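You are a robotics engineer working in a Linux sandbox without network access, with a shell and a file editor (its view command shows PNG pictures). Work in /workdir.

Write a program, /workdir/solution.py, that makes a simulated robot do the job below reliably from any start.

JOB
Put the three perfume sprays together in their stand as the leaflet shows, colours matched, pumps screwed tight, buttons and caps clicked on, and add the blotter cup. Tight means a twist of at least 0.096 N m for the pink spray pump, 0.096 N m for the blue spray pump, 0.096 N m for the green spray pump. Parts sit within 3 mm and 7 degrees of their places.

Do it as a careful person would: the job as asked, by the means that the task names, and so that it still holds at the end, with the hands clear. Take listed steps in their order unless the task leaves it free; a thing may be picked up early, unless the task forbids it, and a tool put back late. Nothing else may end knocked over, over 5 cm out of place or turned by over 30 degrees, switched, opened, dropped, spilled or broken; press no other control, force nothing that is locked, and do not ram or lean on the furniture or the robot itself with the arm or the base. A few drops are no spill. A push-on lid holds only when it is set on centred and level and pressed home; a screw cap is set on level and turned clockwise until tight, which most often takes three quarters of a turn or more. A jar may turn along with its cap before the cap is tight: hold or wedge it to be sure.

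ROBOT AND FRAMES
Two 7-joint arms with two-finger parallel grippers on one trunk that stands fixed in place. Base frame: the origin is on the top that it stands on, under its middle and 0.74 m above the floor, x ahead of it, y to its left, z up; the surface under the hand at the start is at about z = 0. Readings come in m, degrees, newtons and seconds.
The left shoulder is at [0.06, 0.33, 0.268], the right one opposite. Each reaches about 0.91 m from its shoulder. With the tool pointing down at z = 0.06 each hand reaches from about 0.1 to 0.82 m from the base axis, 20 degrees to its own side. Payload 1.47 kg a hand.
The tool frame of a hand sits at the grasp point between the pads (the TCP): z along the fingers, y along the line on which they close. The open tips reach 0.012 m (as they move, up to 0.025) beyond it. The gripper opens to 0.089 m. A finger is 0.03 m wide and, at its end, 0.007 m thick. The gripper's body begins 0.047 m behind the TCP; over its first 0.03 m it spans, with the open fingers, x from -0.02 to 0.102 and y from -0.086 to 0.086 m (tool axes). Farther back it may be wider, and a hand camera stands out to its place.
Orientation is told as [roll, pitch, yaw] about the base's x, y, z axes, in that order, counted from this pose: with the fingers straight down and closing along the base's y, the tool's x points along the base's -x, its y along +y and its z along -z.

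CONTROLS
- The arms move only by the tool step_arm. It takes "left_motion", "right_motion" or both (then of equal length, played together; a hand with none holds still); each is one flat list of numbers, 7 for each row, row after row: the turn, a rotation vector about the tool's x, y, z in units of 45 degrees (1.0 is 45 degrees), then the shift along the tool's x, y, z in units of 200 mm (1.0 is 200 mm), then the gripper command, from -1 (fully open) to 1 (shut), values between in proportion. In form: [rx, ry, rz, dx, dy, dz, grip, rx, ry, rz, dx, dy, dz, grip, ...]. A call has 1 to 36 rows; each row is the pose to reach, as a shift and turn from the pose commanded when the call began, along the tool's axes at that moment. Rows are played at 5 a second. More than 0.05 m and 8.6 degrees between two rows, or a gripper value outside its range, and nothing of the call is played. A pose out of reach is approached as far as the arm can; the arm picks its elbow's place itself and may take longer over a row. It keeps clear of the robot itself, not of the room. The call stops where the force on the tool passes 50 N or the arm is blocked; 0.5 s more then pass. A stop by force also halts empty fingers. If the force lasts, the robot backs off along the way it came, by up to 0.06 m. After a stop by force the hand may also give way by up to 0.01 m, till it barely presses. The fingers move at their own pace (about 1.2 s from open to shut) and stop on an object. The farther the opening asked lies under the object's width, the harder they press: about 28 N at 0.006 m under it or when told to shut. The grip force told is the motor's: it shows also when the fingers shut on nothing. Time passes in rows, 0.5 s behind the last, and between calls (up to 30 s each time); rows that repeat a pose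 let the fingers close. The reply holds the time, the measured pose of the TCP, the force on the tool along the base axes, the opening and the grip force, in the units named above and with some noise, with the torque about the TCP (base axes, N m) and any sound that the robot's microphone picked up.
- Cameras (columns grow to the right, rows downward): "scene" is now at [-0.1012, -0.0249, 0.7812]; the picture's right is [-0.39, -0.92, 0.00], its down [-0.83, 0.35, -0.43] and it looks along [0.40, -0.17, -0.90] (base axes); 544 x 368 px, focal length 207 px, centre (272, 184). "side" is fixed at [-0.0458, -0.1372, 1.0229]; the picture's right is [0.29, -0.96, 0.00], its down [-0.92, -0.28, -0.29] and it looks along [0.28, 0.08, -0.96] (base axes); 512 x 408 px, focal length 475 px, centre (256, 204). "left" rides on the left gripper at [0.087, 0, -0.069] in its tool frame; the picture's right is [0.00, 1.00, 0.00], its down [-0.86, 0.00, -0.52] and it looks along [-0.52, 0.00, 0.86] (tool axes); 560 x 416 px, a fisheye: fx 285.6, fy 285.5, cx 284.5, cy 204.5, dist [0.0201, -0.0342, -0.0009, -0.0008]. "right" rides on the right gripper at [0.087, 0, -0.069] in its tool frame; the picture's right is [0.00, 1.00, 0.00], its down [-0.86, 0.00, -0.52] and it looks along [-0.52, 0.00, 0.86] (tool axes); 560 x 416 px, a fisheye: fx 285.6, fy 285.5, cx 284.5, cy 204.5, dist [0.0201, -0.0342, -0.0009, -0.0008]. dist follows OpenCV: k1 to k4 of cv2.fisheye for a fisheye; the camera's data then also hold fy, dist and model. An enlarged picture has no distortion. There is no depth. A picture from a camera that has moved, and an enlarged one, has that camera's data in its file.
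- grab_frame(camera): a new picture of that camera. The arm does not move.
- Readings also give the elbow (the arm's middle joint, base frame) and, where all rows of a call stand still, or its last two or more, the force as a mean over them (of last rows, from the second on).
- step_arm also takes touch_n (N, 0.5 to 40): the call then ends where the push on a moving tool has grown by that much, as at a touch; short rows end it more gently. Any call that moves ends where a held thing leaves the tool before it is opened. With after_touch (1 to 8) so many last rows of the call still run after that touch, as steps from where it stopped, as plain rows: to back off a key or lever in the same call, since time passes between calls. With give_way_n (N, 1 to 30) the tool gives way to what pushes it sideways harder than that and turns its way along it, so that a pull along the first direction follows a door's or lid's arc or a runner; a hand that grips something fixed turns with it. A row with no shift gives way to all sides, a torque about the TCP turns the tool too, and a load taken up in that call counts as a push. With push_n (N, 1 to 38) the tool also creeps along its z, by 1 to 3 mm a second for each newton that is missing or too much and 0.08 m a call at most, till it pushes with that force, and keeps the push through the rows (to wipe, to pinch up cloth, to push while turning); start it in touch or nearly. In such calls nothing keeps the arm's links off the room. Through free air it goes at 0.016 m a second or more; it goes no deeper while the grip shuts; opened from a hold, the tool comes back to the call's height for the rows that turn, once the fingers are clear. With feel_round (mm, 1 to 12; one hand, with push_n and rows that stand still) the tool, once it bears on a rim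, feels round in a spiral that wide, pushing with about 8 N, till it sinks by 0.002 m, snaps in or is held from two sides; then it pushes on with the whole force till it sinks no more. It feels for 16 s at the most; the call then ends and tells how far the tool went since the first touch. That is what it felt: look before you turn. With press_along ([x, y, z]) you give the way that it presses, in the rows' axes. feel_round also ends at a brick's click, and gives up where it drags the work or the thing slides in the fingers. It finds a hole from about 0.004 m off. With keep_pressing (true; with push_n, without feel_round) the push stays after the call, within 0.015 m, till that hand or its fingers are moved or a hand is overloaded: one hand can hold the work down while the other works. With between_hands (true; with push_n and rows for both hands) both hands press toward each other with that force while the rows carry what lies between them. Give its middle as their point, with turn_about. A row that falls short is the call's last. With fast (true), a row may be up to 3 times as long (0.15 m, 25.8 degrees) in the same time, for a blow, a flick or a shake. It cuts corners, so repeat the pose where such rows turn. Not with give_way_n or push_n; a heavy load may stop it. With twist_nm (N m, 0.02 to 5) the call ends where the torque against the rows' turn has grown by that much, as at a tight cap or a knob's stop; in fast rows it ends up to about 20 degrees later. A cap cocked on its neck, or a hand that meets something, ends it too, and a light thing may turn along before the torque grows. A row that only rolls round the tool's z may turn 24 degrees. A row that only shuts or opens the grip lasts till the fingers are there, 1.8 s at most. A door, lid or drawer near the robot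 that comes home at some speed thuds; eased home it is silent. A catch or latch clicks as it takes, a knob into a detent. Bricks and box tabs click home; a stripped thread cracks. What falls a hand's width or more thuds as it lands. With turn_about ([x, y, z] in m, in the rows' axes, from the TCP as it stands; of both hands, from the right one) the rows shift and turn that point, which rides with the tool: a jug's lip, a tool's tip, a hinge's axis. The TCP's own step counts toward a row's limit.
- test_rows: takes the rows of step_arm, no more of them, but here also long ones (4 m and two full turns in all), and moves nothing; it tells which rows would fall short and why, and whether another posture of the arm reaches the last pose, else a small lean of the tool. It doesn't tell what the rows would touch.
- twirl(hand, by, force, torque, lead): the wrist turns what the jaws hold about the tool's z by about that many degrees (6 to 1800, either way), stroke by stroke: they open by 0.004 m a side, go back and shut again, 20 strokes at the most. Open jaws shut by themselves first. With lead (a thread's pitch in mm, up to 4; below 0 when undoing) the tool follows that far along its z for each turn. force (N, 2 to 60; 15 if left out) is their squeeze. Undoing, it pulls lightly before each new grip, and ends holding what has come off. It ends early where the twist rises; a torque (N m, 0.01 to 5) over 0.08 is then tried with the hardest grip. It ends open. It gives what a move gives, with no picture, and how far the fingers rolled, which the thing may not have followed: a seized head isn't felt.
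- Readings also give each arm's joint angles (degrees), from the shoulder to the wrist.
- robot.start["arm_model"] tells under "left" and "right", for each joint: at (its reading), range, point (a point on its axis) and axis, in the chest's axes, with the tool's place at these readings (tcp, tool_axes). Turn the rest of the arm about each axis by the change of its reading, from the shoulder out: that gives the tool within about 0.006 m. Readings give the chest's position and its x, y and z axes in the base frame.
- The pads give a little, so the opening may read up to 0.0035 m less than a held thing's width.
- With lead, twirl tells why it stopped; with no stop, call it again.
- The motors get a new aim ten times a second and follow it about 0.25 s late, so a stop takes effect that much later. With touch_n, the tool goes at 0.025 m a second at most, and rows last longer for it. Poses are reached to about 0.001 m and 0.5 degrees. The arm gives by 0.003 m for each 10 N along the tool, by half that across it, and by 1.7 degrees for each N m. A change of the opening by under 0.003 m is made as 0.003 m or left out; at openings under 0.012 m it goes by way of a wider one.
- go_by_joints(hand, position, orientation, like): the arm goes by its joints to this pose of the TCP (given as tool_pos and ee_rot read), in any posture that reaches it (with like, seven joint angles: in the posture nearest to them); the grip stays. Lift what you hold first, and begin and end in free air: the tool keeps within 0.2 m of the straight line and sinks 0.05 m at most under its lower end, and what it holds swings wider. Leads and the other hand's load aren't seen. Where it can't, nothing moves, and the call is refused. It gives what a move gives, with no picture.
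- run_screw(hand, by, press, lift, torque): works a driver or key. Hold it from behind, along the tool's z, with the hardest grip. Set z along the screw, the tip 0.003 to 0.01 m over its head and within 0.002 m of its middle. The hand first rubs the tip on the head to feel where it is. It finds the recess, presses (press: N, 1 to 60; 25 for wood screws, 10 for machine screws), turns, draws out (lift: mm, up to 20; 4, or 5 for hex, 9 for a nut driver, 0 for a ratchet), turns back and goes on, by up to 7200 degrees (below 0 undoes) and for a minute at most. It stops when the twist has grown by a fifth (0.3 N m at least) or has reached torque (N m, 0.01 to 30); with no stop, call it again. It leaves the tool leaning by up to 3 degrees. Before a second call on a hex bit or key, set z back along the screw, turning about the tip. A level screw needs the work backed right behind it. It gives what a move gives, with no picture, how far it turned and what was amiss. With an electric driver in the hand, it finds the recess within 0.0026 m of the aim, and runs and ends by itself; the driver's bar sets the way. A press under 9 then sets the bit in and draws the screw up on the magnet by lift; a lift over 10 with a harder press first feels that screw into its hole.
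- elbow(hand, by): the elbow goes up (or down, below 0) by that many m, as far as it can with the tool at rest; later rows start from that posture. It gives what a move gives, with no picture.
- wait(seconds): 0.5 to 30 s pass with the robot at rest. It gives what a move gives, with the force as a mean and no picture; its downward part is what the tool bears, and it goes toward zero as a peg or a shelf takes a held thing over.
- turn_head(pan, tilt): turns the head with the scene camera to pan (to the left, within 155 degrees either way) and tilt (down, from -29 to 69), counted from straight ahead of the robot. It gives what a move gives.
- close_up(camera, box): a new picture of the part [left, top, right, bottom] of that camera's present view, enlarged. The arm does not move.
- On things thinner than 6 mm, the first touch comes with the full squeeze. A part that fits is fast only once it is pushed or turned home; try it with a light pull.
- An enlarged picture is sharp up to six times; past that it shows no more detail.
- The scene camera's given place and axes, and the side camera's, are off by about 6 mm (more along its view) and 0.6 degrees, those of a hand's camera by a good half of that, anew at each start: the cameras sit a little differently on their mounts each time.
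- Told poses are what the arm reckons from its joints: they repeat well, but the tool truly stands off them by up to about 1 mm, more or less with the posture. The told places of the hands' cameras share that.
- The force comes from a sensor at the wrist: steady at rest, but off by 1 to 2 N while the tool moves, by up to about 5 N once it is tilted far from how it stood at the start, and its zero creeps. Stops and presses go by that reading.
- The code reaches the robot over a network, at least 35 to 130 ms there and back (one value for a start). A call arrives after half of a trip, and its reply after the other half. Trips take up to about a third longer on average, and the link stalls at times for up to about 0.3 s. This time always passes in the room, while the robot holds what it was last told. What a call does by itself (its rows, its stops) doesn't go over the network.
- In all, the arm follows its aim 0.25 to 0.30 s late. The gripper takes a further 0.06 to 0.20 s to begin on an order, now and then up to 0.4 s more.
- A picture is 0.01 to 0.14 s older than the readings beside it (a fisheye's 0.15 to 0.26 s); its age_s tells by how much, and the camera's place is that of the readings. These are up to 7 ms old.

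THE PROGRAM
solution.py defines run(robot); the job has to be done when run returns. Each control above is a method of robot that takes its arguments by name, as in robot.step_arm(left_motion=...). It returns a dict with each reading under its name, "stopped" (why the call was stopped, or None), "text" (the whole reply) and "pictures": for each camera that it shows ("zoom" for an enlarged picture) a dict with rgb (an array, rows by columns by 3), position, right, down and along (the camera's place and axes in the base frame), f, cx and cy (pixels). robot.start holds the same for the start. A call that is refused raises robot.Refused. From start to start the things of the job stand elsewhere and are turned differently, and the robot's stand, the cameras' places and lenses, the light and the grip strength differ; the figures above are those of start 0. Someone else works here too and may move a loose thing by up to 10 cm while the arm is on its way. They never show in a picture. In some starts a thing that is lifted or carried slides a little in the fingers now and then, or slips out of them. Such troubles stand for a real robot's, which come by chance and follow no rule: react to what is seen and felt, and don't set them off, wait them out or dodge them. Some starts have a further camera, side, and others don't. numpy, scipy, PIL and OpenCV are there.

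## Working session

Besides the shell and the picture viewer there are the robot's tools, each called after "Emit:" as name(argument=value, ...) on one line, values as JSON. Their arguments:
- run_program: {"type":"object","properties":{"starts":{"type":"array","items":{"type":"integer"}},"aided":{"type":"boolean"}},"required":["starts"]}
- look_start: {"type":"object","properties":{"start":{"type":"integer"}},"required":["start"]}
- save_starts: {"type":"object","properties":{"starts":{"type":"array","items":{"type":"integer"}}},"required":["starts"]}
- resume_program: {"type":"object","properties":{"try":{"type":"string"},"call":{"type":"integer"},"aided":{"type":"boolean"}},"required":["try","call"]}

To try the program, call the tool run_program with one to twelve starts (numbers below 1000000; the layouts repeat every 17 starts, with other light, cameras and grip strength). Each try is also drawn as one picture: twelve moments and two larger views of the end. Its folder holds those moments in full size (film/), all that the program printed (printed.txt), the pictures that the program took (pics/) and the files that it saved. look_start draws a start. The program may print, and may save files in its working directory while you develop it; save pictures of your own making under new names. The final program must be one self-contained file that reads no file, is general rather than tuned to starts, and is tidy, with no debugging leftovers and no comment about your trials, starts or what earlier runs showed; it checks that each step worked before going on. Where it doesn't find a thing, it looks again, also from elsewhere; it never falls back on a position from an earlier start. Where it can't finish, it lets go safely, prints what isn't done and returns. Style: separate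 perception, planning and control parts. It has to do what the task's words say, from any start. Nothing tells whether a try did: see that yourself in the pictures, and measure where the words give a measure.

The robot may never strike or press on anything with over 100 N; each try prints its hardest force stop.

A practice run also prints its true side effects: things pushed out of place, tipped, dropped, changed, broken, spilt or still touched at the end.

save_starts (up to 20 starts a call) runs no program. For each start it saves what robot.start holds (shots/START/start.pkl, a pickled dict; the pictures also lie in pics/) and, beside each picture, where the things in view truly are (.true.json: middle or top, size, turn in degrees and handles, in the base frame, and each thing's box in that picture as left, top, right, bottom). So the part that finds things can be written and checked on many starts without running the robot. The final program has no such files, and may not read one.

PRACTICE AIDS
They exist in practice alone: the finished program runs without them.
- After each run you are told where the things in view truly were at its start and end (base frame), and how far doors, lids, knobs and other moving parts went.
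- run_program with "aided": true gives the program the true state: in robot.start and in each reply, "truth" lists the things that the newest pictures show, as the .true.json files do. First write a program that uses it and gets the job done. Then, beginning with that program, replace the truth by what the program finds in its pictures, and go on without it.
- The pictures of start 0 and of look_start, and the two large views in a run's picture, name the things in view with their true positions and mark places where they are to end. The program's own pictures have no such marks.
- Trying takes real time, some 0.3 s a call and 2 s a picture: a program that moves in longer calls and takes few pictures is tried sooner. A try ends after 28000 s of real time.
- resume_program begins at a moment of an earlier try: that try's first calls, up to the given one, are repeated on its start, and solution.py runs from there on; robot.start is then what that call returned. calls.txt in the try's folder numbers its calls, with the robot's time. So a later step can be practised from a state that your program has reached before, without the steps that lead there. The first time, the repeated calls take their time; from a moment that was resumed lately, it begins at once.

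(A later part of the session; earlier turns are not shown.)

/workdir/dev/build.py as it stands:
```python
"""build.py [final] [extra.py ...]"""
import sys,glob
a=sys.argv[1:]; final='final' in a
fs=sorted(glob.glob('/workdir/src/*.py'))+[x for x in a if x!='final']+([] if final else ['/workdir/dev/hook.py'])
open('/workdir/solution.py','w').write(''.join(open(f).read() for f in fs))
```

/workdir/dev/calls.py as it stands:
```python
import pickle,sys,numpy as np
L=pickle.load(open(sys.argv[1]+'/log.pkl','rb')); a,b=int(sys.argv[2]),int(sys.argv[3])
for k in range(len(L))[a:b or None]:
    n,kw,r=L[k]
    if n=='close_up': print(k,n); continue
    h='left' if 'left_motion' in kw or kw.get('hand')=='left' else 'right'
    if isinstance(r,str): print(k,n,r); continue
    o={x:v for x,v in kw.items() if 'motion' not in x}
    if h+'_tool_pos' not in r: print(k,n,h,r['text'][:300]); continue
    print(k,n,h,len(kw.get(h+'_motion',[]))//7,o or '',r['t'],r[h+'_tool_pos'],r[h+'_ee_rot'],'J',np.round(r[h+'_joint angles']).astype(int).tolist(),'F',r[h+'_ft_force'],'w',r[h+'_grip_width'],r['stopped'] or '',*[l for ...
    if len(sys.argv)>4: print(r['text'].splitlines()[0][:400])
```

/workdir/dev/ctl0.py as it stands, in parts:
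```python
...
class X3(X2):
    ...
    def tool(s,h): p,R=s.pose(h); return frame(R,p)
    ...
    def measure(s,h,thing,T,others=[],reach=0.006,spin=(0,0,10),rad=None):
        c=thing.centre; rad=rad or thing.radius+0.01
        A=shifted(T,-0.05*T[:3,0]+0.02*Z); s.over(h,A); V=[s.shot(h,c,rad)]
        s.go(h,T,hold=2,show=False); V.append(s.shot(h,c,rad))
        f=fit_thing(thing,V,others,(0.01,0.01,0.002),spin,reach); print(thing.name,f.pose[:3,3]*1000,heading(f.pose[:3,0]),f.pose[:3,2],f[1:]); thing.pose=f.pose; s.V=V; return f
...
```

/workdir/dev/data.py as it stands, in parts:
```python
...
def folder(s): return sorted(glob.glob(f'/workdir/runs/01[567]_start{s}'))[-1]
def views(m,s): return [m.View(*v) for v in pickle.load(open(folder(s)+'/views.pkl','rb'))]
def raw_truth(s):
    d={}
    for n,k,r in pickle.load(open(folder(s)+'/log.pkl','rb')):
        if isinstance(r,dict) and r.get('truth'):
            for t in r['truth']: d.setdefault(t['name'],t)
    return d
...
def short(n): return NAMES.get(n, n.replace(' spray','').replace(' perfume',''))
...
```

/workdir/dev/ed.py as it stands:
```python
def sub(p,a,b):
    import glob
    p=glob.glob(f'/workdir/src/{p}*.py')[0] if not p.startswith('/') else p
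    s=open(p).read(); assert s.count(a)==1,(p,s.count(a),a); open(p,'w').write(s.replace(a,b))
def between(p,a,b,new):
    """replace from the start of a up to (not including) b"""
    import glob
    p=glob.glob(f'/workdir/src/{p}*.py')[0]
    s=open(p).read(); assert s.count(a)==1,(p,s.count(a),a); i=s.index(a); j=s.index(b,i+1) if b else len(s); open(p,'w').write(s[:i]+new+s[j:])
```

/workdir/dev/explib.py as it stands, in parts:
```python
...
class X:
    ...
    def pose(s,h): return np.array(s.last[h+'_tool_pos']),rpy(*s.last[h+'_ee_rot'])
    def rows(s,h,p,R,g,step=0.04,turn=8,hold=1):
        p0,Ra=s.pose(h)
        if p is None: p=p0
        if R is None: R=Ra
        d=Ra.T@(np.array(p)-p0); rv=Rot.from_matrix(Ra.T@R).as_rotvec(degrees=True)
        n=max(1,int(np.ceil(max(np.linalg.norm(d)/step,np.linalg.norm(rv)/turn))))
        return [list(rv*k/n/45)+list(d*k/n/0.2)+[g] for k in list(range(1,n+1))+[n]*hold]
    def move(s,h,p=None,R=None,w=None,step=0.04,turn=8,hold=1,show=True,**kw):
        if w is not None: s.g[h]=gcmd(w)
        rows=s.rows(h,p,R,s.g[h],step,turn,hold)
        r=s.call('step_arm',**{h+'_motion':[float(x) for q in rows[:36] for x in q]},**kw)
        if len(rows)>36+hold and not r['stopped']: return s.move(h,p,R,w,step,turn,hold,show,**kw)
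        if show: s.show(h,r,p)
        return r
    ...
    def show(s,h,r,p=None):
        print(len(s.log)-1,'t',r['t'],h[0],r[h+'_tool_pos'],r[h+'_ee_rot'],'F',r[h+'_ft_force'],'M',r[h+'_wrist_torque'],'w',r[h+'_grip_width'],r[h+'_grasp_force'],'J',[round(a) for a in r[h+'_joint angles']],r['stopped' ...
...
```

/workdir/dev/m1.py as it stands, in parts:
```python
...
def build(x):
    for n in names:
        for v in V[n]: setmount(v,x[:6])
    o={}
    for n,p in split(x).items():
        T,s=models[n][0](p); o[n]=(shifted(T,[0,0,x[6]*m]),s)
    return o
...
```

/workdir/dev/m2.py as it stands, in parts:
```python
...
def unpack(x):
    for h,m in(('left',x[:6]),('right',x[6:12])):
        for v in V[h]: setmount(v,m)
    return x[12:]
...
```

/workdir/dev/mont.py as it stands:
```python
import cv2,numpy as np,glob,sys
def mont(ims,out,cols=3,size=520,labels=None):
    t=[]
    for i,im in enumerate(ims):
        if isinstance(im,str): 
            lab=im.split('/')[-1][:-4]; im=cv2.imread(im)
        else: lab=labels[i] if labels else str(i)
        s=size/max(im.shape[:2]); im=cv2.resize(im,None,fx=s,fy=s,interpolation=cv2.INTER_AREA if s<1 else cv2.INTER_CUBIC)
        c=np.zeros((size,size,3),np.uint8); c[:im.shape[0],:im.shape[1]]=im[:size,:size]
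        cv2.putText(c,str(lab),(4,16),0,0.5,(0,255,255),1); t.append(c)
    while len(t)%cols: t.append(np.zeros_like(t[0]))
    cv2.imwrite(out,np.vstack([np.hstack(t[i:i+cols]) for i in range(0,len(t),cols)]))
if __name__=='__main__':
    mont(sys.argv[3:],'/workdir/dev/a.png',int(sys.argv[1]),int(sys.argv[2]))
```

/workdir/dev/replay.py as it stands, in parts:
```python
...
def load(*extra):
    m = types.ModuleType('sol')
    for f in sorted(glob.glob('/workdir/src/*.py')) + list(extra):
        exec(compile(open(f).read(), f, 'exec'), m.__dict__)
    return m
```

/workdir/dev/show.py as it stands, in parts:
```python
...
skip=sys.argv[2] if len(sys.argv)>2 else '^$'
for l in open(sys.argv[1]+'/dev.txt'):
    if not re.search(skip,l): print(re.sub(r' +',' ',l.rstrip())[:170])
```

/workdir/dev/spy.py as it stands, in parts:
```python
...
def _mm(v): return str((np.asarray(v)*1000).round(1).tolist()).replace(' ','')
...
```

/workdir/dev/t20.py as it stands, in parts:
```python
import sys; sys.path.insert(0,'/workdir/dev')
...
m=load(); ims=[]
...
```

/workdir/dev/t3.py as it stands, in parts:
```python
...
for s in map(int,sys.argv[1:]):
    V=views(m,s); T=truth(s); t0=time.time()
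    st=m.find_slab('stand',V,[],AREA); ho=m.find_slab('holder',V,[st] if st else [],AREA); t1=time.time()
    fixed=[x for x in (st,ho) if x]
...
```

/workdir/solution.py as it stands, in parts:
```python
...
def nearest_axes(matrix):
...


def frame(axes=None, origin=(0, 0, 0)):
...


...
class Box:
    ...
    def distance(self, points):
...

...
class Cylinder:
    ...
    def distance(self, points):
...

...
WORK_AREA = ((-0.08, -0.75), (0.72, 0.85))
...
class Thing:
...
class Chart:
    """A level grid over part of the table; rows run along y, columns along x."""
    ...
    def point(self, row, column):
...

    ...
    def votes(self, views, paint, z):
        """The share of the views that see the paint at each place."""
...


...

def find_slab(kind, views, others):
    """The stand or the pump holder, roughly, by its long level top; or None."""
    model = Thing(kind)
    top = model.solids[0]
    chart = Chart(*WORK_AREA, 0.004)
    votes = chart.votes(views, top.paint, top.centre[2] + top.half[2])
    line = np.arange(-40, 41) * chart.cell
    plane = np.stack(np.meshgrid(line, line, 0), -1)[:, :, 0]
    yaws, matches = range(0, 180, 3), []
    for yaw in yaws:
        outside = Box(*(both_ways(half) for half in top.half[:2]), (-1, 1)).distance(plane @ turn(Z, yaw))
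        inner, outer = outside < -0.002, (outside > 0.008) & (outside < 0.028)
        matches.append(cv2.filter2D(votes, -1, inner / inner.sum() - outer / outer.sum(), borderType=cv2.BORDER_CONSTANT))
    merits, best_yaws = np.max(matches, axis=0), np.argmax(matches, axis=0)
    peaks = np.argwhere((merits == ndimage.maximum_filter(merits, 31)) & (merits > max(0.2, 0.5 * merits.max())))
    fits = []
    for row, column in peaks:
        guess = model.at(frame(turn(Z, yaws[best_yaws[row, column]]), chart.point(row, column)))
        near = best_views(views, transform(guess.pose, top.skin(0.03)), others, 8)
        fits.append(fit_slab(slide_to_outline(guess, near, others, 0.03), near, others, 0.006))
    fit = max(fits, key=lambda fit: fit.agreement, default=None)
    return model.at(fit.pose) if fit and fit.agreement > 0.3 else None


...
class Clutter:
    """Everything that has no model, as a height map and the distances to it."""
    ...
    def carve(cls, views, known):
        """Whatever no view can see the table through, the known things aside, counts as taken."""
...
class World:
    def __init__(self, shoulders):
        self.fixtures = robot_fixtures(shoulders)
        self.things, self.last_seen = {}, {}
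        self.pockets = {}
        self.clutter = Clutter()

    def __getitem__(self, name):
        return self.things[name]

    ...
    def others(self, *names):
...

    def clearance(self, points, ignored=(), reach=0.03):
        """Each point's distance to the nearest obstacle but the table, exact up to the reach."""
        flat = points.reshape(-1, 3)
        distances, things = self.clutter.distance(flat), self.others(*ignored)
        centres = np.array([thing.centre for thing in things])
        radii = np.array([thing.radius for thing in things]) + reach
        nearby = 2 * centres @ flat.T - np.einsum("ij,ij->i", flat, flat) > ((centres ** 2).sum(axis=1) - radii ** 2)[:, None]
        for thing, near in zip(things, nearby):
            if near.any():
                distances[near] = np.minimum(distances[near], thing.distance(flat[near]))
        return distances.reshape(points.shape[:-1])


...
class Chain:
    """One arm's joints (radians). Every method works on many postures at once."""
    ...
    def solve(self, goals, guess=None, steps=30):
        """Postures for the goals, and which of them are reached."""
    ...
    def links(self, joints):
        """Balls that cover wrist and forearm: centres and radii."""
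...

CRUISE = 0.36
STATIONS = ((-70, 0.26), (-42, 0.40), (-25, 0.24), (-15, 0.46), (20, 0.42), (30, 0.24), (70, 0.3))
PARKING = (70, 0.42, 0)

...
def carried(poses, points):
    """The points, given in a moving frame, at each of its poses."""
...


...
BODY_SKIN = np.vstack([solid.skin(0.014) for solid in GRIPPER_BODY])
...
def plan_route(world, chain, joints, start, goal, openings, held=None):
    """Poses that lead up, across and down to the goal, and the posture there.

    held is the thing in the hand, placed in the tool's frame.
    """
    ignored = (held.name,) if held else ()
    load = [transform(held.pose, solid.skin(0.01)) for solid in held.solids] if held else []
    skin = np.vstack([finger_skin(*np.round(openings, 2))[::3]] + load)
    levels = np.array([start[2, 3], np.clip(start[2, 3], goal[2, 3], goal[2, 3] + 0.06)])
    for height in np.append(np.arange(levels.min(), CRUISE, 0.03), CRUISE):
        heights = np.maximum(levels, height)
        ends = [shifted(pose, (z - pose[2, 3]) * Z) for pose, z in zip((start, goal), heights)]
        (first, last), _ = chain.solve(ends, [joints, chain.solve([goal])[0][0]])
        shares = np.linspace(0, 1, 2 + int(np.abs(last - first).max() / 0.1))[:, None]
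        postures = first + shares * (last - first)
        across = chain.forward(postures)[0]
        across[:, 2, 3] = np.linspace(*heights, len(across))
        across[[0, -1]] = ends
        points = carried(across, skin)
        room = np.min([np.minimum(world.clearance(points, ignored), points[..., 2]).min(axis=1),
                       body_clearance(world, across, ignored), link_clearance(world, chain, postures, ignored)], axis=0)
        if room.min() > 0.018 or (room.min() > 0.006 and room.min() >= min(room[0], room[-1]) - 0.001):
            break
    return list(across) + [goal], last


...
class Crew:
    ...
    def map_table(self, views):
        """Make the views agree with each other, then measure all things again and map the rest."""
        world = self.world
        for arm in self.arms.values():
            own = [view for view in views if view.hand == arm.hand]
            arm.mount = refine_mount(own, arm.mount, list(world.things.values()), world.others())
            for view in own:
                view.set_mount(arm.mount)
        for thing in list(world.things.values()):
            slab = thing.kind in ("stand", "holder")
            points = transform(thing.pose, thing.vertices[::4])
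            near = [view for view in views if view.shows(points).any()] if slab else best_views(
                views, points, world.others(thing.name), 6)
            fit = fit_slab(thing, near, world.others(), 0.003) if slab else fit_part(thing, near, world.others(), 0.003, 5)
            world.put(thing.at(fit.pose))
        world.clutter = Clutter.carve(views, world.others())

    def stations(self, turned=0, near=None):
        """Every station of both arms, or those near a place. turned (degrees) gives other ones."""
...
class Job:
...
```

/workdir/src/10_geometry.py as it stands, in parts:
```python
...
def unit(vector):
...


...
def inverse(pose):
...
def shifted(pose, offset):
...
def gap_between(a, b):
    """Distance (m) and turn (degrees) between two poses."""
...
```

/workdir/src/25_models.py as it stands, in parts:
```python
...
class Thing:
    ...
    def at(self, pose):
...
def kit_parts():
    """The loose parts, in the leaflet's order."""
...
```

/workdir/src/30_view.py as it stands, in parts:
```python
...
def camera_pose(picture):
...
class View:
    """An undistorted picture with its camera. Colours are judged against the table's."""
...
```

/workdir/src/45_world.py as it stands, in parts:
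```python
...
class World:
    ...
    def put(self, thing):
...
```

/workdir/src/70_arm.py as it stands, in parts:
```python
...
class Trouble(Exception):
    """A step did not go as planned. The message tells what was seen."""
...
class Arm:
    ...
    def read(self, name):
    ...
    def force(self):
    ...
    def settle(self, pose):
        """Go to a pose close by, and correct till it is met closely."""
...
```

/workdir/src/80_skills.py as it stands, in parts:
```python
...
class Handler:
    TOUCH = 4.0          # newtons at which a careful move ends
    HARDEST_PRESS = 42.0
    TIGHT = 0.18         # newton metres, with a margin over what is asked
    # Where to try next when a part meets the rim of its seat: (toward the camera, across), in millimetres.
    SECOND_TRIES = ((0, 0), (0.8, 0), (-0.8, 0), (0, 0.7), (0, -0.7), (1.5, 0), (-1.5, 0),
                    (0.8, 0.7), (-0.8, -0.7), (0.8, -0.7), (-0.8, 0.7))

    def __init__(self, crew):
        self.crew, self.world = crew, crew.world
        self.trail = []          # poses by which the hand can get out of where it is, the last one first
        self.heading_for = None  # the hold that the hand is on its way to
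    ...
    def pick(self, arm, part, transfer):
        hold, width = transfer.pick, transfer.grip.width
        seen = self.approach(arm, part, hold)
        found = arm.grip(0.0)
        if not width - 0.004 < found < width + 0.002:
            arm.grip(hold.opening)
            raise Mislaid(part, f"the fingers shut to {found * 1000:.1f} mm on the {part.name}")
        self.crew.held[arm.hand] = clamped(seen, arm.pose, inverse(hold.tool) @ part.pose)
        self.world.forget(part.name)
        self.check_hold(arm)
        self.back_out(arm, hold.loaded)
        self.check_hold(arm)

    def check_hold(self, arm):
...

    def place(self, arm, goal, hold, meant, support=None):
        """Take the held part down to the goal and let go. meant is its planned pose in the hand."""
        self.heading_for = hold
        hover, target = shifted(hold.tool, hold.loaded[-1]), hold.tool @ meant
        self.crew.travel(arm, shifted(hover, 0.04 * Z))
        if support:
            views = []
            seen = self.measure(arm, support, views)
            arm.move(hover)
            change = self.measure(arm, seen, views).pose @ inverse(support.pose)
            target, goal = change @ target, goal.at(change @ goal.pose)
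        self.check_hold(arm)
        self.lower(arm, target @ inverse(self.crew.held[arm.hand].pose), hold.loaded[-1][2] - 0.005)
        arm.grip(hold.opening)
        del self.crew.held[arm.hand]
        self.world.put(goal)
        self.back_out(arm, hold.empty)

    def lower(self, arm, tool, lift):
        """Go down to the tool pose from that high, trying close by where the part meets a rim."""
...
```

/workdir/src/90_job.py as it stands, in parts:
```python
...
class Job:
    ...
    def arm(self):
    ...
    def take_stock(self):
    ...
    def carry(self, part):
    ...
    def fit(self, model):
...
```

View /workdir/dev/a.png

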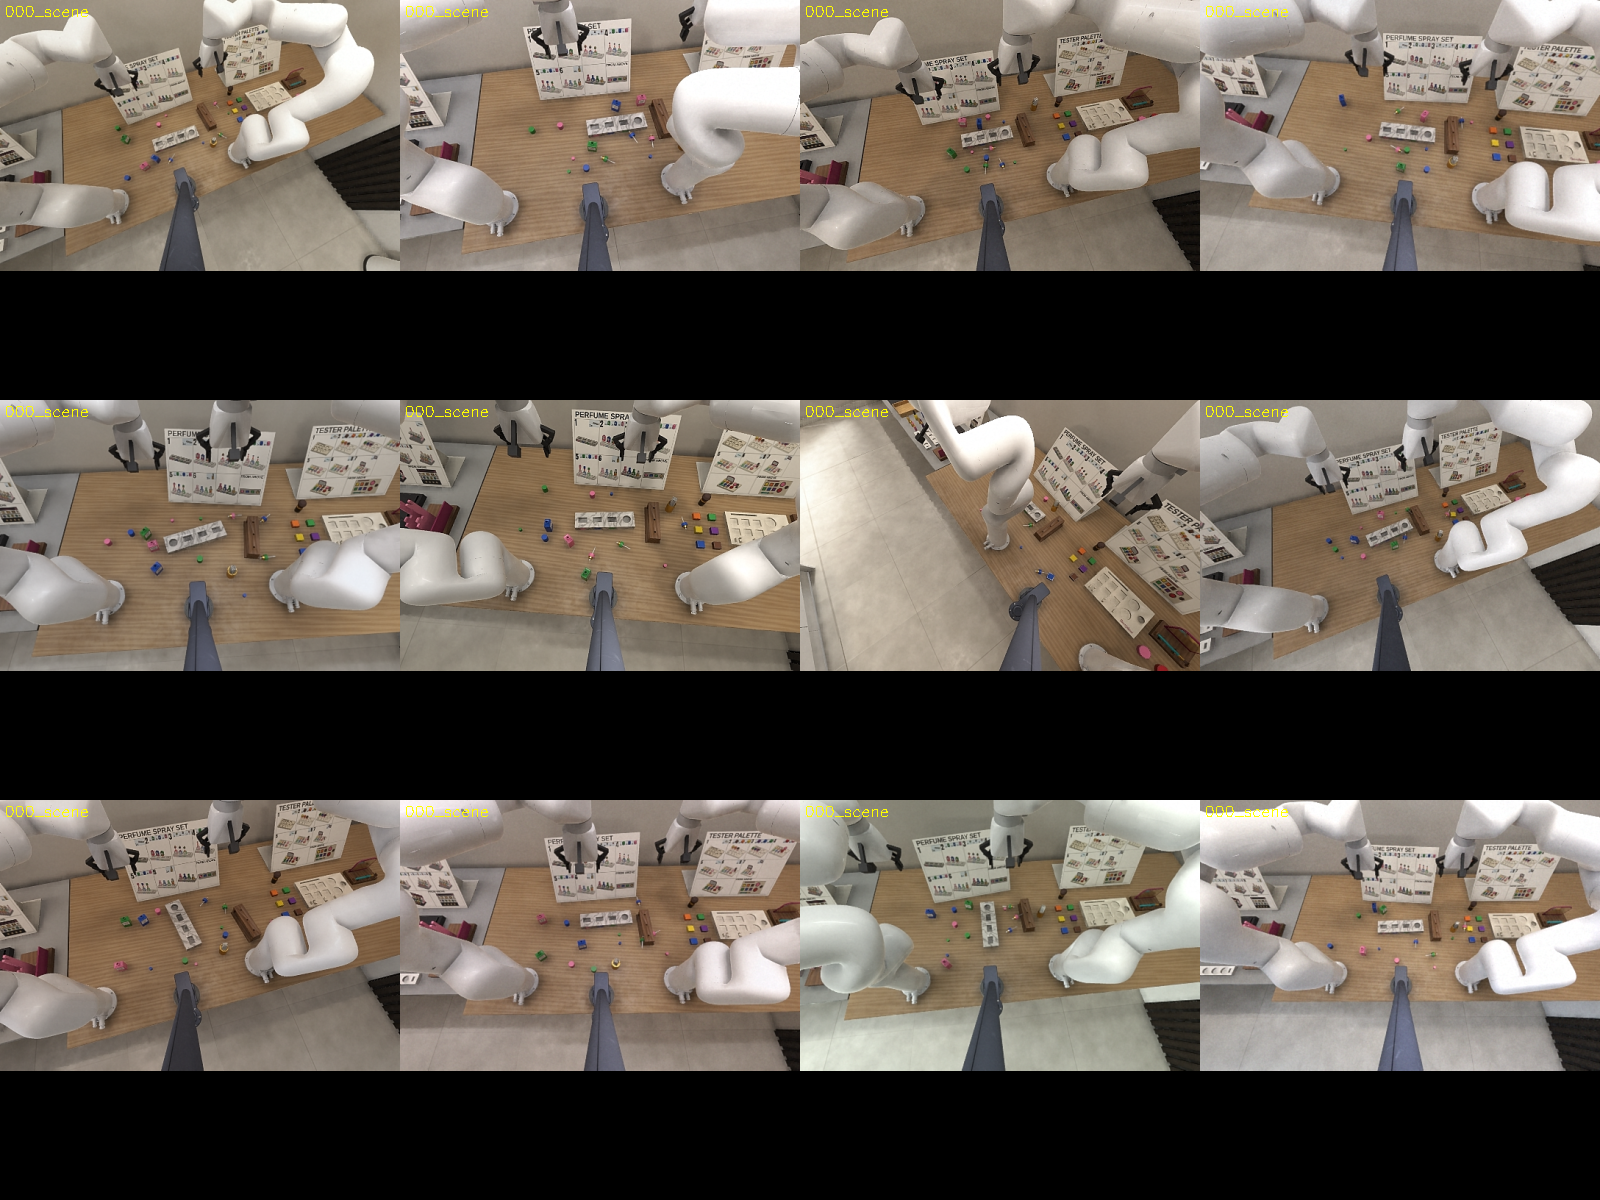

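```bash
cd /workdir && python3 - <<'E'
import re
s=open('dev/data.py').read()
s=s.replace("def views(m,s): return [m.View(*v) for v in pickle.load(open(folder(s)+'/views.pkl','rb'))]","""def views(m,s):
    out=[]
    for v in pickle.load(open(folder(s)+'/views.pkl','rb')):
        pic=v[0]; M=[x for x in v[1:] if getattr(x,'shape',0)==(4,4)]; op=[x for x in v[1:] if isinstance(x,float)]
        out.append(m.View(pic,'left',M[0],M[1] if len(M)>1 else m.inverse(M[0])@m.camera_pose(pic),op[0] if op else 0.0,None))
    return out""")
open('dev/data.py','w').write(s)
s=open('dev/t20.py').read()
s=re.sub(r"    raw=.*\n.*\n.*\n","    V=views(m,s)\n",s); open('dev/t20.py','w').write(s)
import pickle; v=pickle.load(open('runs/016_start17/views.pkl','rb'))[0]; print([type(x).__name__+str(getattr(x,'shape','')) for x in v]); print([x[:3,3] for x in v if getattr(x,'shape',0)==(4,4)])
E
OMP_NUM_THREADS=1 python3 dev/t20.py
```

```text
['dict', 'ndarray(4, 4)', 'ndarray(4, 4)', 'float']
[array([0.16763358, 0.03057448, 0.44659878]), array([0.1491, 0.0859, 0.3598])]
17 14 far edge 0.25 0.22 near -0.18
18 14 far edge 0.255 0.235 near -0.185
19 14 far edge 0.245 0.22 near -0.15
20 14 far edge 0.24 0.22 near -0.18
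21 14 far edge 0.225 0.2 near -0.21
22 14 far edge 0.28 0.22 near -0.185
23 14 far edge 0.245 0.205 near -0.185
24 14 far edge 0.25 0.23 near -0.2
25 14 far edge 0.33 0.27 near -0.195
26 14 far edge 0.26 0.225 near -0.185
27 14 far edge 0.245 0.23 near -0.185
28 14 far edge 0.25 0.23 near -0.19
29 14 far edge 0.25 0.22 near -0.19
30 14 far edge 0.245 0.225 near -0.18
31 14 far edge 0.255 0.225 near -0.19
32 14 far edge 0.26 0.23 near -0.205
33 14 far edge 0.25 0.23 near -0.155
```

```bash
cd /workdir && sed -i "s|out.append(m.View(pic,'left',M\[0\],M\[1\] if len(M)>1 else m.inverse(M\[0\])@m.camera_pose(pic),|out.append(m.View(pic,'left',M[1],m.inverse(M[1])@M[0],|" dev/data.py && OMP_NUM_THREADS=1 python3 dev/t20.py
```

```text
17 14 far edge 0.735 0.735 near -0.065
18 14 far edge 0.735 0.735 near -0.065
19 14 far edge 0.735 0.73 near -0.065
20 14 far edge 0.735 0.735 near -0.065
21 14 far edge 0.685 0.685 near -0.115
22 14 far edge 0.79 0.735 near -0.065
23 14 far edge 0.735 0.735 near -0.065
24 14 far edge 0.73 0.73 near -0.065
25 14 far edge 0.735 0.73 near -0.065
26 14 far edge 0.735 0.735 near -0.065
27 14 far edge 0.735 0.735 near -0.065
28 14 far edge 0.735 0.735 near -0.065
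29 14 far edge 0.735 0.735 near -0.065
30 14 far edge 0.735 0.73 near -0.065
31 14 far edge 0.735 0.735 near -0.065
32 14 far edge 0.735 0.73 near -0.065
33 14 far edge 0.735 0.735 near -0.065
```

View /workdir/dev/a.png

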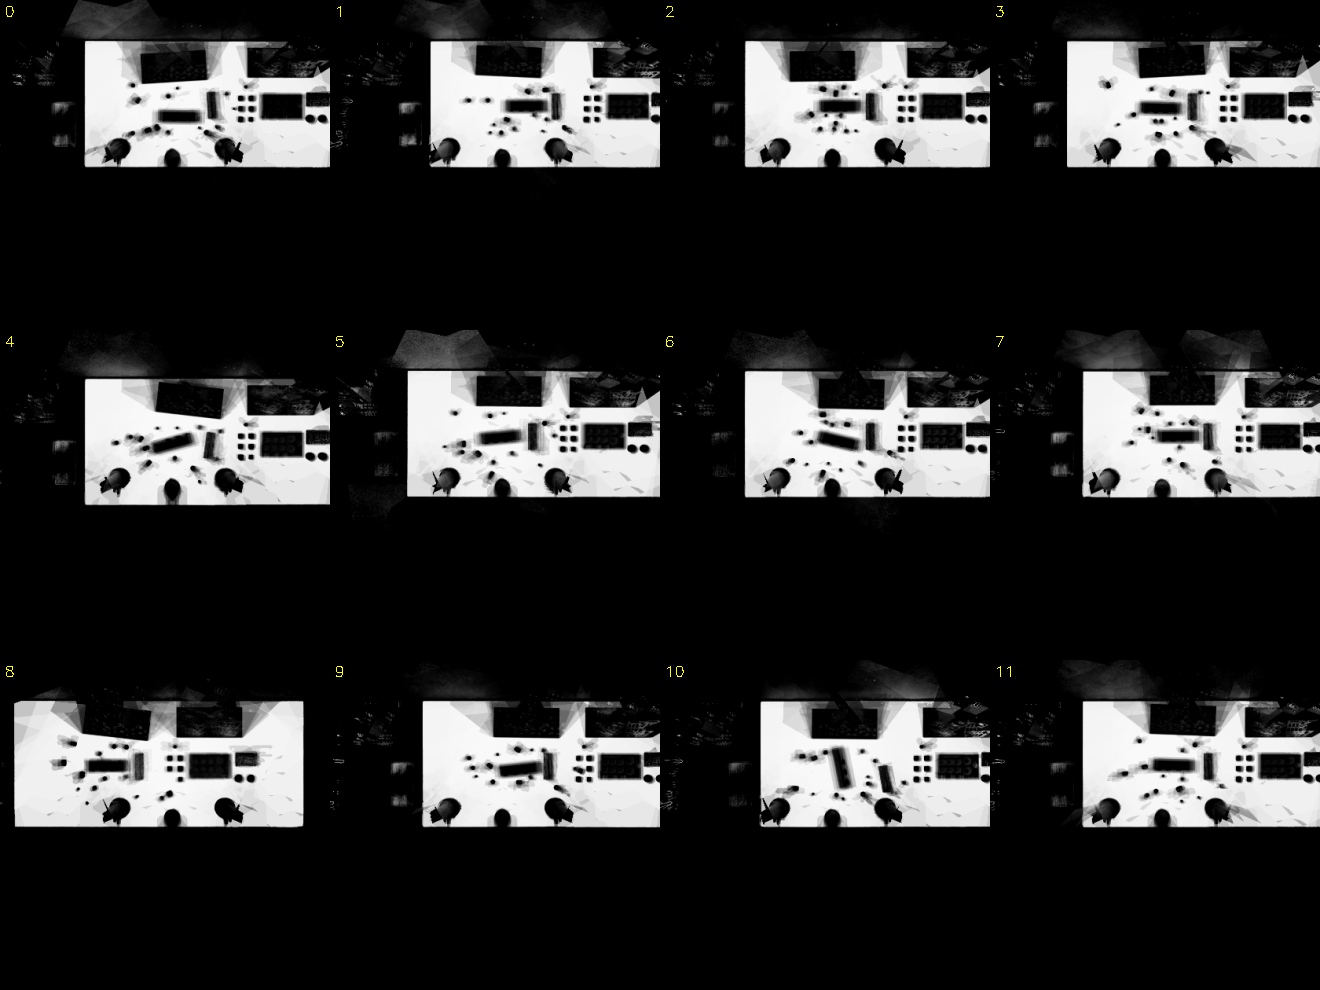

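```bash
cd /workdir && cat dev/ed.py && cat > dev/hook.py <<'E'


# ---- dev logging ----
import pickle as _pk, time as _tm, traceback as _tb
def _light(r):
    if not isinstance(r, dict) or not r.get("pictures"): return r
    enc = lambda rgb: cv2.imencode(".jpg", np.asarray(rgb)[..., ::-1], [cv2.IMWRITE_JPEG_QUALITY, 93, cv2.IMWRITE_JPEG_SAMPLING_FACTOR, cv2.IMWRITE_JPEG_SAMPLING_FACTOR_444])[1].tobytes()
    return {**r, "pictures": {k: {**p, "rgb": enc(p["rgb"])} for k, p in r["pictures"].items()}}
class _Logged:
    def __init__(s, robot):
        s._r = robot; s.start = robot.start; s.Refused = robot.Refused; s.log = []; s.spent = {}; s.f = open("calls.pkl", "wb")
        s.add("start", {}, robot.start)
    def add(s, name, kw, r):
        _pk.dump((name, kw, _light(r)), s.f); s.f.flush()
        s.log.append((name, kw, {k: v for k, v in r.items() if k != "pictures"} if isinstance(r, dict) else r))
    def __getattr__(s, name):
        f = getattr(s._r, name)
        def call(**kw):
            t = _tm.time()
            try: r = f(**kw)
            except s.Refused as e:
                s.add(name, kw, str(e)); raise
            finally: s.spent[name] = s.spent.get(name, 0) + _tm.time() - t
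            s.add(name, kw, r); return r
        return call
def _state(job):
    w = job.world; pack = lambda d: {k: (p.kind, p.colour, p.pose) for k, p in d.items()}
    return dict(things=pack(w.things), last=pack(w.last_seen), held=pack(job.crew.held), pockets=w.pockets, back=w.back, heights=w.clutter.heights.astype(np.float16),
                arms={h: (a.mount, np.median(a.told_mounts, axis=0), a.table_tone, a.aim, a.asked_opening) for h, a in job.crew.arms.items()},
                done=set(job.done), busy=job.planner.busy_hand, set_downs=dict(job.planner.set_downs))
def _restore(job, s):
    w = job.world; unpack = lambda d: {k: Thing(*v) for k, v in d.items()}
    w.things, w.last_seen, w.pockets, w.back, w.clutter = unpack(s["things"]), unpack(s["last"]), s["pockets"], s["back"], Clutter(s["heights"].astype(float))
    job.crew.held.update(unpack(s["held"])); job.done = set(s["done"]); job.planner.busy_hand = s["busy"]; job.planner.set_downs.update(s["set_downs"])
    for h, a in job.crew.arms.items():
        a.mount, told, a.table_tone, a.aim, a.asked_opening = s["arms"][h]; a.told_mounts = [told] * 9
_advance = Job.advance
def _ckpt(job):
    import gzip
    with gzip.open("states.pkl.gz", "ab") as f: _pk.dump((len(_L.log) - 1, _state(job)), f)
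def _adv(job, model):
    _ckpt(job); return _advance(job, model)
Job.advance = _adv
_run = run
def run(robot):
    global _L, print
    _L = _Logged(robot); t = _tm.time()
    import builtins, resource
    print = lambda *a: builtins.print(f"[{len(_L.log)-1}]", *a, file=_out, flush=True)
    _out = open("dev.txt", "w")
    try:
        if "_RESUME" in globals():
            start, state = _RESUME; now = _L.start; _L.start = start
            job = Job(_L); job.crew.link.readings = now if "left_tool_pos" in now else _L.wait(seconds=0.5); _restore(job, state); job.take_stock = lambda: None
            globals().get("experiment", Job.do)(job)
        else: _run(_L)
    except Exception: print("CRASH", *_tb.format_exc().splitlines()[-7:])
    finally:
        print("real s", round(_tm.time() - t), "cpu", round(_tm.process_time()), "MB", resource.getrusage(0).ru_maxrss // 1000, {k: round(v) for k, v in _L.spent.items()}); _out.close()
E
cat > dev/logs.py <<'E'
"""read(folder) -> list of (name, kw, reply) ; states(folder) -> {call: state} ; Run(folder).view(k), .world(k), .truth(k)"""
import pickle,gzip,cv2,numpy as np,sys,glob
sys.path.insert(0,'/workdir/dev')
def _all(f):
    out=[]
    try:
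        while True: out.append(pickle.load(f))
    except EOFError: return out
def path(folder): return folder if '/' in folder else glob.glob('/workdir/runs/'+folder+'*')[0]
def read(folder): return _all(open(path(folder)+'/calls.pkl','rb'))
def states(folder): return dict(_all(gzip.open(path(folder)+'/states.pkl.gz','rb')))
def full(r):
    if not isinstance(r,dict) or not r.get('pictures'): return r
    return {**r,'pictures':{k:{**p,'rgb':cv2.imdecode(np.frombuffer(p['rgb'],np.uint8),1)[...,::-1].copy()} for k,p in r['pictures'].items()}}
class Run:
    def __init__(s,folder,first=None):
        from replay import load
        s.m=load(); s.log=read(folder); s.states=states(folder); s.start=full((read(first) if first else s.log)[0][2])
        s.chains={k:s.m.Chain(s.start,k) for k in s.m.HANDS}
    def state(s,k): return s.states[max([j for j in s.states if j<=k] or [min(s.states)])]
    def world(s,k):
        m,t=s.m,s.state(k); w=m.World([c.shoulder for c in s.chains.values()])
        w.things={n:m.Thing(*v) for n,v in t['things'].items()}; w.last_seen={n:m.Thing(*v) for n,v in t['last'].items()}
        w.pockets,w.back,w.clutter=t['pockets'],t['back'],m.Clutter(t['heights'].astype(float)); return w
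    def readings(s,k): return next(x[2] for x in s.log[k::-1] if isinstance(x[2],dict) and 'left_grip_width' in x[2])
    def view(s,k):
        m=s.m; n,kw,rep=s.log[k]; hand=kw['camera']; pic=full(rep)['pictures']['zoom']; mount,told,tone=s.state(k)['arms'][hand][:3]
        return m.View(pic,hand,m.camera_pose(pic)@m.inverse(m.frame(m.nearest_axes(told[:3,:3]),told[:3,3])),mount,s.readings(k)[hand+'_grip_width'],tone)
    def looks(s,a,b): return [k for k in range(a,min(b,len(s.log))) if s.log[k][0]=='close_up']
    def truth(s,k):
        from data import short
        return {short(t['name']):t for t in s.log[k][2].get('truth') or []}
E
cat > dev/resume.py <<'E'
"""resume.py first-folder folder call [extra.py ...] : builds a solution.py that restores the state saved at that call"""
import sys,pickle,base64,zlib,subprocess
from logs import *
first,folder,k=sys.argv[1],sys.argv[2],int(sys.argv[3]); start=full(read(first)[0][2]); S=states(folder)
if k not in S: sys.exit(f'no state at {k}; there are {list(S)}')
start={**start,'truth':None,'pictures':{h:{**start['pictures'][h],'rgb':np.zeros_like(start['pictures'][h]['rgb'])} for h in ('left','right')}}
open('/workdir/dev/_state.py','w').write(f"\nimport pickle,base64,zlib\n_RESUME=pickle.loads(zlib.decompress(base64.b64decode({base64.b64encode(zlib.compress(pickle.dumps((start,S[k])))).decode()!r})))\n")
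subprocess.run(['python3','/workdir/dev/build.py','/workdir/dev/spy.py','/workdir/dev/_state.py',*sys.argv[4:]])
E
sed -i "s|^L=pickle.load(open(sys.argv\[1\]+'/log.pkl','rb')); |from logs import read\nL=read(sys.argv[1]); |" dev/calls.py
sed -i "s|^for l in open(sys.argv\[1\]+'/dev.txt'):|from logs import path\na,b=map(int,sys.argv[3:5]) if len(sys.argv)>3 else (0,99999)\nfor l in open(path(sys.argv[1])+'/dev.txt'):\n    if l.startswith('[') and not a<=int(l[1:].split(']')[0])<=b: continue|" dev/show.py
PYTHONPATH=dev python3 - <<'E'
from ed import *
sub('45','''        self.clutter = Clutter()

''','''        self.clutter = Clutter()
        self.back = WORK_AREA[1][0]      # x of the table's far edge, where the wall rises

''')
sub('45','''        distances, things = self.clutter.distance(flat), self.others(*ignored)''','''        distances, things = np.minimum(self.clutter.distance(flat), self.back - flat[:, 0]), self.others(*ignored)''')
sub('40','''def find_slab(''','''def find_far_edge(views):
    """The x up to which the table is plainly seen."""
    chart = Chart((0.4, -0.8), (0.9, 0.9), 0.005)
    widths = (chart.votes(views, "table", 0) > 0.6).sum(axis=0) * chart.cell
    return chart.point(0, np.flatnonzero(widths > 0.4 * widths.max()).max(initial=0))[0]


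def find_slab(''')
sub('75','''        world.clutter = Clutter.carve(views, world.others())
''','''        world.clutter = Clutter.carve(views, world.others())
        world.back = find_far_edge(views)
''')
sub('55','''        across[[0, -1]] = ends
        points''','''        centres, radii = chain.links(postures)
        farthest = np.maximum(carried(across, np.vstack([skin, BODY_SKIN]))[..., 0].max(axis=1), (centres[..., 0] + radii).max(axis=1))
        across[:, 0, 3] -= np.maximum(farthest + WALL_GAP - world.back, 0)
        across[[0, -1]] = ends
        postures = chain.solve(across, postures, 8)[0]
        points''')
sub('55','''CRUISE = 0.36
''','''CRUISE = 0.36
WALL_GAP = 0.04
''')
sub('55','''    """Poses that lead up, across and down to the goal, and the posture there.
''','''    """Poses that lead up, across (well off the wall) and down to the goal, and the posture there.
''')
E
sed -i 's|    C=m.Chart.*|    print(s,m.find_far_edge(V).round(3),end="; "); continue|' dev/t20.py; sed -i '/^mont/d' dev/t20.py;  OMP_NUM_THREADS=1 python3 dev/t20.py; cat dev/t9.py
```

```text
def sub(p,a,b):
    import glob
    p=glob.glob(f'/workdir/src/{p}*.py')[0] if not p.startswith('/') else p
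    s=open(p).read(); assert s.count(a)==1,(p,s.count(a),a); open(p,'w').write(s.replace(a,b))
def between(p,a,b,new):
    """replace from the start of a up to (not including) b"""
    import glob
    p=glob.glob(f'/workdir/src/{p}*.py')[0]
    s=open(p).read(); assert s.count(a)==1,(p,s.count(a),a); i=s.index(a); j=s.index(b,i+1) if b else len(s); open(p,'w').write(s[:i]+new+s[j:])
17 0.73; 18 0.73; 19 0.725; 20 0.575; 21 0.52; 22 0.725; 23 0.58; 24 0.725; 25 0.58; 26 0.675; 27 0.73; 28 0.705; 29 0.73; 30 0.715; 31 0.545; 32 0.54; 33 0.73; import sys,time; sys.path.insert(0,'/workdir/dev')
from data import *
m=load(); Z=m.Z
def desc(h): return f"c{h.cost:.1f} tilt{m.angle_between(h.tool[:3,2],-Z):.0f} cam{m.heading(h.tool[:3,0]):.0f} o{h.opening*1000:.0f} e{len(h.empty)}{'v' if h.empty[0][2]>.059 else ''} l{len(h.loaded)}"
for s in sys.argv[1:]:
    w,ch=world_of(m,s); P=m.Planner(w,ch)
    for p in m.kit_parts()[:6]:
        for leg in range(3):
            p=w[p.name]; t=time.time(); r=P.transfer(p)
            if r is None: print(s,p.name,'NONE',round(time.time()-t,1)); break
            seated=m.is_on_seat(w,r.goal) or r.goal.pose[2,3]>.06
            if r.cost>2.5 or p.kind=='pump' or time.time()-t>3 or not seated: 
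                g=r.grip; c=m.transform(m.inverse(g.pose),p.solids[0].centre); print(s,p.name,r.hand,f"{r.cost:.1f} grip c{g.cost:.1f} lean{g.lean} w{g.width*1000:.0f} u{c[0]*1000:.0f} v{(m.fingertip(g.width)-c[2])*1000:.0f} to{r.goal.pose[:3,3].round(3)} |",desc(r.pick),'|',desc(r.place),f't{time.time()-t:.1f}',flush=True)
            w.put(r.goal)
            if seated: break
        w.put(p.at(m.seat_pose(w,p,m.SEATS[p.kind].home)))
```

```bash
cd /workdir && PYTHONPATH=dev python3 - <<'E'
from ed import *
sub('40','''> 0.6).sum(axis=0) * chart.cell
    return chart.point(0, np.flatnonzero(widths > 0.4 * widths.max()).max(initial=0))[0]''','''> 0.7).sum(axis=0) * chart.cell
    return chart.point(0, np.flatnonzero(widths > 0.08).max(initial=0))[0]''')
sub('40','chart = Chart((0.4, -0.8), (0.9, 0.9), 0.005)','chart = Chart((0.6, -0.8), (0.9, 0.9), 0.005)')
E
OMP_NUM_THREADS=1 python3 dev/t20.py
cat > dev/e1.py <<'E'

def kit_parts_all(f=kit_parts): return f()
_do0=Job.do
def _do(job):
    job.take_stock()
    for n in ('blue bottle','blue pump'):
        job.fit(next(p for p in kit_parts() if p.name==n))
    _ckpt(job)
    a=job.arm; 
Job.do=_do
E
PYTHONPATH=dev python3 - <<'E'
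from ed import *
between('80','''        if support:
            views = []''','''        self.check_hold(arm)
        self.lower(''','''        if support:
            change = self.locate(arm, support, goal, hover)
            target, goal = change @ target, goal.at(change @ goal.pose)
''')
sub('80','''    def place(self, arm, goal''','''    def locate(self, arm, support, goal, hover):
        """Look at the support while going down to hover. Returns the small move by which this arm finds it off."""
        views = []
        seen = self.measure(arm, support, views)
        arm.move(hover)
        change = self.measure(arm, seen, views).pose @ inverse(support.pose)
        if support.kind != "stand":
            return change
        self.world.put(support)
        return change if gap_between(change @ goal.pose, goal.pose)[0] < self.ARM_ERROR else frame()

    def place(self, arm, goal''')
sub('80','''    HARDEST_PRESS = 42.0
''','''    ARM_ERROR = 0.0017   # a single look that moves the stand by more than this is not believed
    HARDEST_PRESS = 42.0
''')
E
python3 dev/build.py dev/spy.py dev/e1.py
```

```text
17 0.73; 18 0.73; 19 0.73; 20 0.73; 21 0.68; 22 0.735; 23 0.73; 24 0.73; 25 0.735; 26 0.73; 27 0.73; 28 0.73; 29 0.73; 30 0.73; 31 0.73; 32 0.73; 33 0.73; 
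```

Emit:
run_program(starts=[26,22], aided=true)

```text
start 26: the program ran to its end; ended at 429 s after 320 calls; force stops 0; side effects: none; picture: runs/024_start26/film.png
truly, at the start (base frame, m): marble perfume stand middle [0.306, -0.109, 0.014], turned -84.0 degrees; pink perfume bottle middle [0.426, -0.096, 0.031], turned 60.0 degrees; blue perfume bottle middle [0.324, 0.08, 0.031], turned 57.0 degrees; green perfume bottle middle [0.22, -0.106, 0.031], turned -89.0 degrees; blotter cup middle [0.186, -0.343, 0.042], turned -33.0 degrees; pink spray pump middle [0.31, -0.467, 0.012], turned 127.0 degrees; pink spray button middle [0.396, 0.031, 0.007], turned 137.0 degrees; pink spray cap middle [0.223, 0.06, 0.014], turned -52.0 degrees; blue spray pump middle [0.243, -0.171, 0.012], turned -32.0 degrees; blue spray button middle [0.258, 0.165, 0.007], turned -103.0 degrees; blue spray cap middle [0.373, 0.211, 0.014], turned -148.0 degrees; green spray pump middle [0.41, -0.261, 0.012], turned 107.0 degrees; green spray button middle [0.424, -0.185, 0.007], turned 7.0 degrees; green spray cap middle [0.311, 0.187, 0.014], turned -63.0 degrees; powder brush middle [0.445, -0.517, 0.034], turned -90.0 degrees; pump holder middle [0.32, -0.29, 0.025], turned -90.0 degrees
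truly, at the end (base frame, m): marble perfume stand middle [0.306, -0.109, 0.014], turned -84.0 degrees; pink perfume bottle middle [0.426, -0.096, 0.031], turned 60.0 degrees; blue perfume bottle middle [0.303, -0.078, 0.043], turned 98.0 degrees; green perfume bottle middle [0.22, -0.106, 0.031], turned -89.0 degrees; blotter cup middle [0.186, -0.343, 0.042], turned -33.0 degrees; pink spray pump middle [0.31, -0.467, 0.012], turned 127.0 degrees; pink spray button middle [0.396, 0.031, 0.007], turned 137.0 degrees; pink spray cap middle [0.223, 0.06, 0.014], turned -52.0 degrees; blue spray pump middle [0.303, -0.078, 0.062], turned 70.0 degrees; blue spray button middle [0.258, 0.165, 0.007], turned -103.0 degrees; blue spray cap middle [0.373, 0.211, 0.014], turned -148.0 degrees; green spray pump middle [0.41, -0.261, 0.012], turned 107.0 degrees; green spray button middle [0.424, -0.185, 0.007], turned 7.0 degrees; green spray cap middle [0.311, 0.187, 0.014], turned -63.0 degrees; pump holder middle [0.32, -0.29, 0.025], turned -90.0 degrees; perfume spray leaflet middle [0.597, -0.153, 0.133], turned -91.0 degrees

start 22: the program ran to its end; ended at 449 s after 345 calls; force stops 0; side effects: none; picture: runs/024_start22/film.png
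truly, at the start (base frame, m): marble perfume stand middle [0.318, 0.014, 0.014], turned -85.0 degrees; pink perfume bottle middle [0.21, 0.151, 0.031], turned 45.0 degrees; blue perfume bottle middle [0.272, 0.245, 0.031], turned -176.0 degrees; green perfume bottle middle [0.079, 0.068, 0.031], turned 154.0 degrees; blotter cup middle [0.403, -0.268, 0.042], turned -107.0 degrees; pink spray pump middle [0.168, 0.053, 0.012], turned 162.0 degrees; pink spray button middle [0.14, -0.234, 0.007], turned -39.0 degrees; pink spray cap middle [0.449, 0.078, 0.014], turned 166.0 degrees; blue spray pump middle [0.334, -0.325, 0.012], turned -168.0 degrees; blue spray button middle [0.465, -0.009, 0.007], turned -153.0 degrees; blue spray cap middle [0.22, 0.253, 0.014], turned -154.0 degrees; green spray pump middle [0.211, -0.069, 0.012], turned 65.0 degrees; green spray button middle [0.254, 0.366, 0.007], turned 133.0 degrees; green spray cap middle [0.466, 0.299, 0.014], turned -142.0 degrees; pump holder middle [0.32, -0.19, 0.025], turned -90.0 degrees; perfume spray leaflet middle [0.605, -0.042, 0.133], turned -90.0 degrees
truly, at the end (base frame, m): marble perfume stand middle [0.318, 0.014, 0.014], turned -85.0 degrees; pink perfume bottle middle [0.21, 0.151, 0.031], turned 45.0 degrees; blue perfume bottle middle [0.315, 0.044, 0.043], turned -83.0 degrees; green perfume bottle middle [0.079, 0.068, 0.031], turned 154.0 degrees; blotter cup middle [0.403, -0.268, 0.042], turned -107.0 degrees; pink spray pump middle [0.168, 0.053, 0.012], turned 162.0 degrees; pink spray button middle [0.14, -0.234, 0.007], turned -39.0 degrees; pink spray cap middle [0.449, 0.078, 0.014], turned 166.0 degrees; blue spray pump middle [0.315, 0.044, 0.062], turned 46.0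 degrees; blue spray button middle [0.465, -0.009, 0.007], turned -153.0 degrees; blue spray cap middle [0.22, 0.253, 0.014], turned -154.0 degrees; green spray pump middle [0.211, -0.069, 0.012], turned 65.0 degrees; green spray button middle [0.254, 0.366, 0.007], turned 133.0 degrees; green spray cap middle [0.466, 0.299, 0.014], turned -142.0 degrees; pump holder middle [0.32, -0.19, 0.025], turned -90.0 degrees; perfume spray leaflet middle [0.605, -0.042, 0.133], turned -90.0 degrees
```

```bash
cd /workdir && tail -n1 runs/024_start2*/dev.txt; cat > dev/e2.py <<'E'

def experiment(job):
    H,w=job.handler,job.world
    def lower(arm,tool,lift):
        fwd=unit(np.cross(tool[:3,1],-Z)); side=tool[:3,1]
        def off(): return _mm((arm.pose[:3,3]-tool[:3,3])@np.column_stack([fwd,side,Z]))
        for a,b in [(0,0),(.7,0),(-.7,0),(1.4,0),(-1.4,0),(0,.7),(0,-.7),(0,1.4),(0,-1.4),(2.1,0),(-2.1,0)]:
            aim=shifted(tool,(a*fwd+b*side)/1000); arm.settle(shifted(aim,.006*Z)); o0=off()
            _Arm_feel(arm,shifted(aim,-.001*Z),2.0,.002); o1=off()
            f=_Arm_push(arm,10,tool[2,3]-.004); o2=off()
            pulled=_Arm_feel(arm,shifted(arm.aim,.006*Z),3.0,.002)
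            print('try',(a,b),o0,'touch',o1,'push',round(f,1),o2,'pull',pulled,arm.force.round(1),job.crew.link.sounds)
        for a,b in [(2,0),(0,2),(-2,-1),(0,0)]:
            aim=shifted(tool,(a*fwd+b*side)/1000); arm.settle(shifted(aim,.006*Z))
            _Arm_feel(arm,shifted(aim,-.001*Z),2.0,.002); o1=off(); t0=arm.link.readings['t']
            r=arm.link.call('step_arm',**arm.rows([arm.aim]*3),push_n=10,feel_round=3); arm.aim=arm.pose
            print('round',(a,b),o1,'->',off(),round(r['t']-t0,1),r['stopped'],arm.force.round(1),job.crew.link.sounds)
            print(*[l for l in r['text'].splitlines() if not l.startswith(('left_','right_','t:','chest','head'))][:3])
            H.check_hold(arm)
            pulled=_Arm_feel(arm,shifted(arm.aim,.008*Z),3.0,.002); print('pull',pulled,off())
        raise Trouble('end')
    H.lower=lower
    job.carry(w['blue button'])
E
python3 - <<'E'
s=open('/workdir/dev/spy.py').read()
s=s.replace("_N={","_Arm_feel,_Arm_push=Arm.feel,Arm.push\n_N={",1); open('/workdir/dev/spy.py','w').write(s)
E
python3 dev/resume.py 024_start26 024_start26 320 dev/e2.py; tail -n2 runs/024_start26/calls.txt
```

```text
==> runs/024_start22/dev.txt <==
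[345] real s 424 cpu 66 MB 745 {'step_arm': 163, 'test_rows': 33, 'close_up': 106, 'twirl': 59}

==> runs/024_start26/dev.txt <==
[320] real s 413 cpu 82 MB 726 {'step_arm': 151, 'test_rows': 33, 'close_up': 95, 'twirl': 55}
319 429.1 s step_arm
320 429.2 s close_up
```

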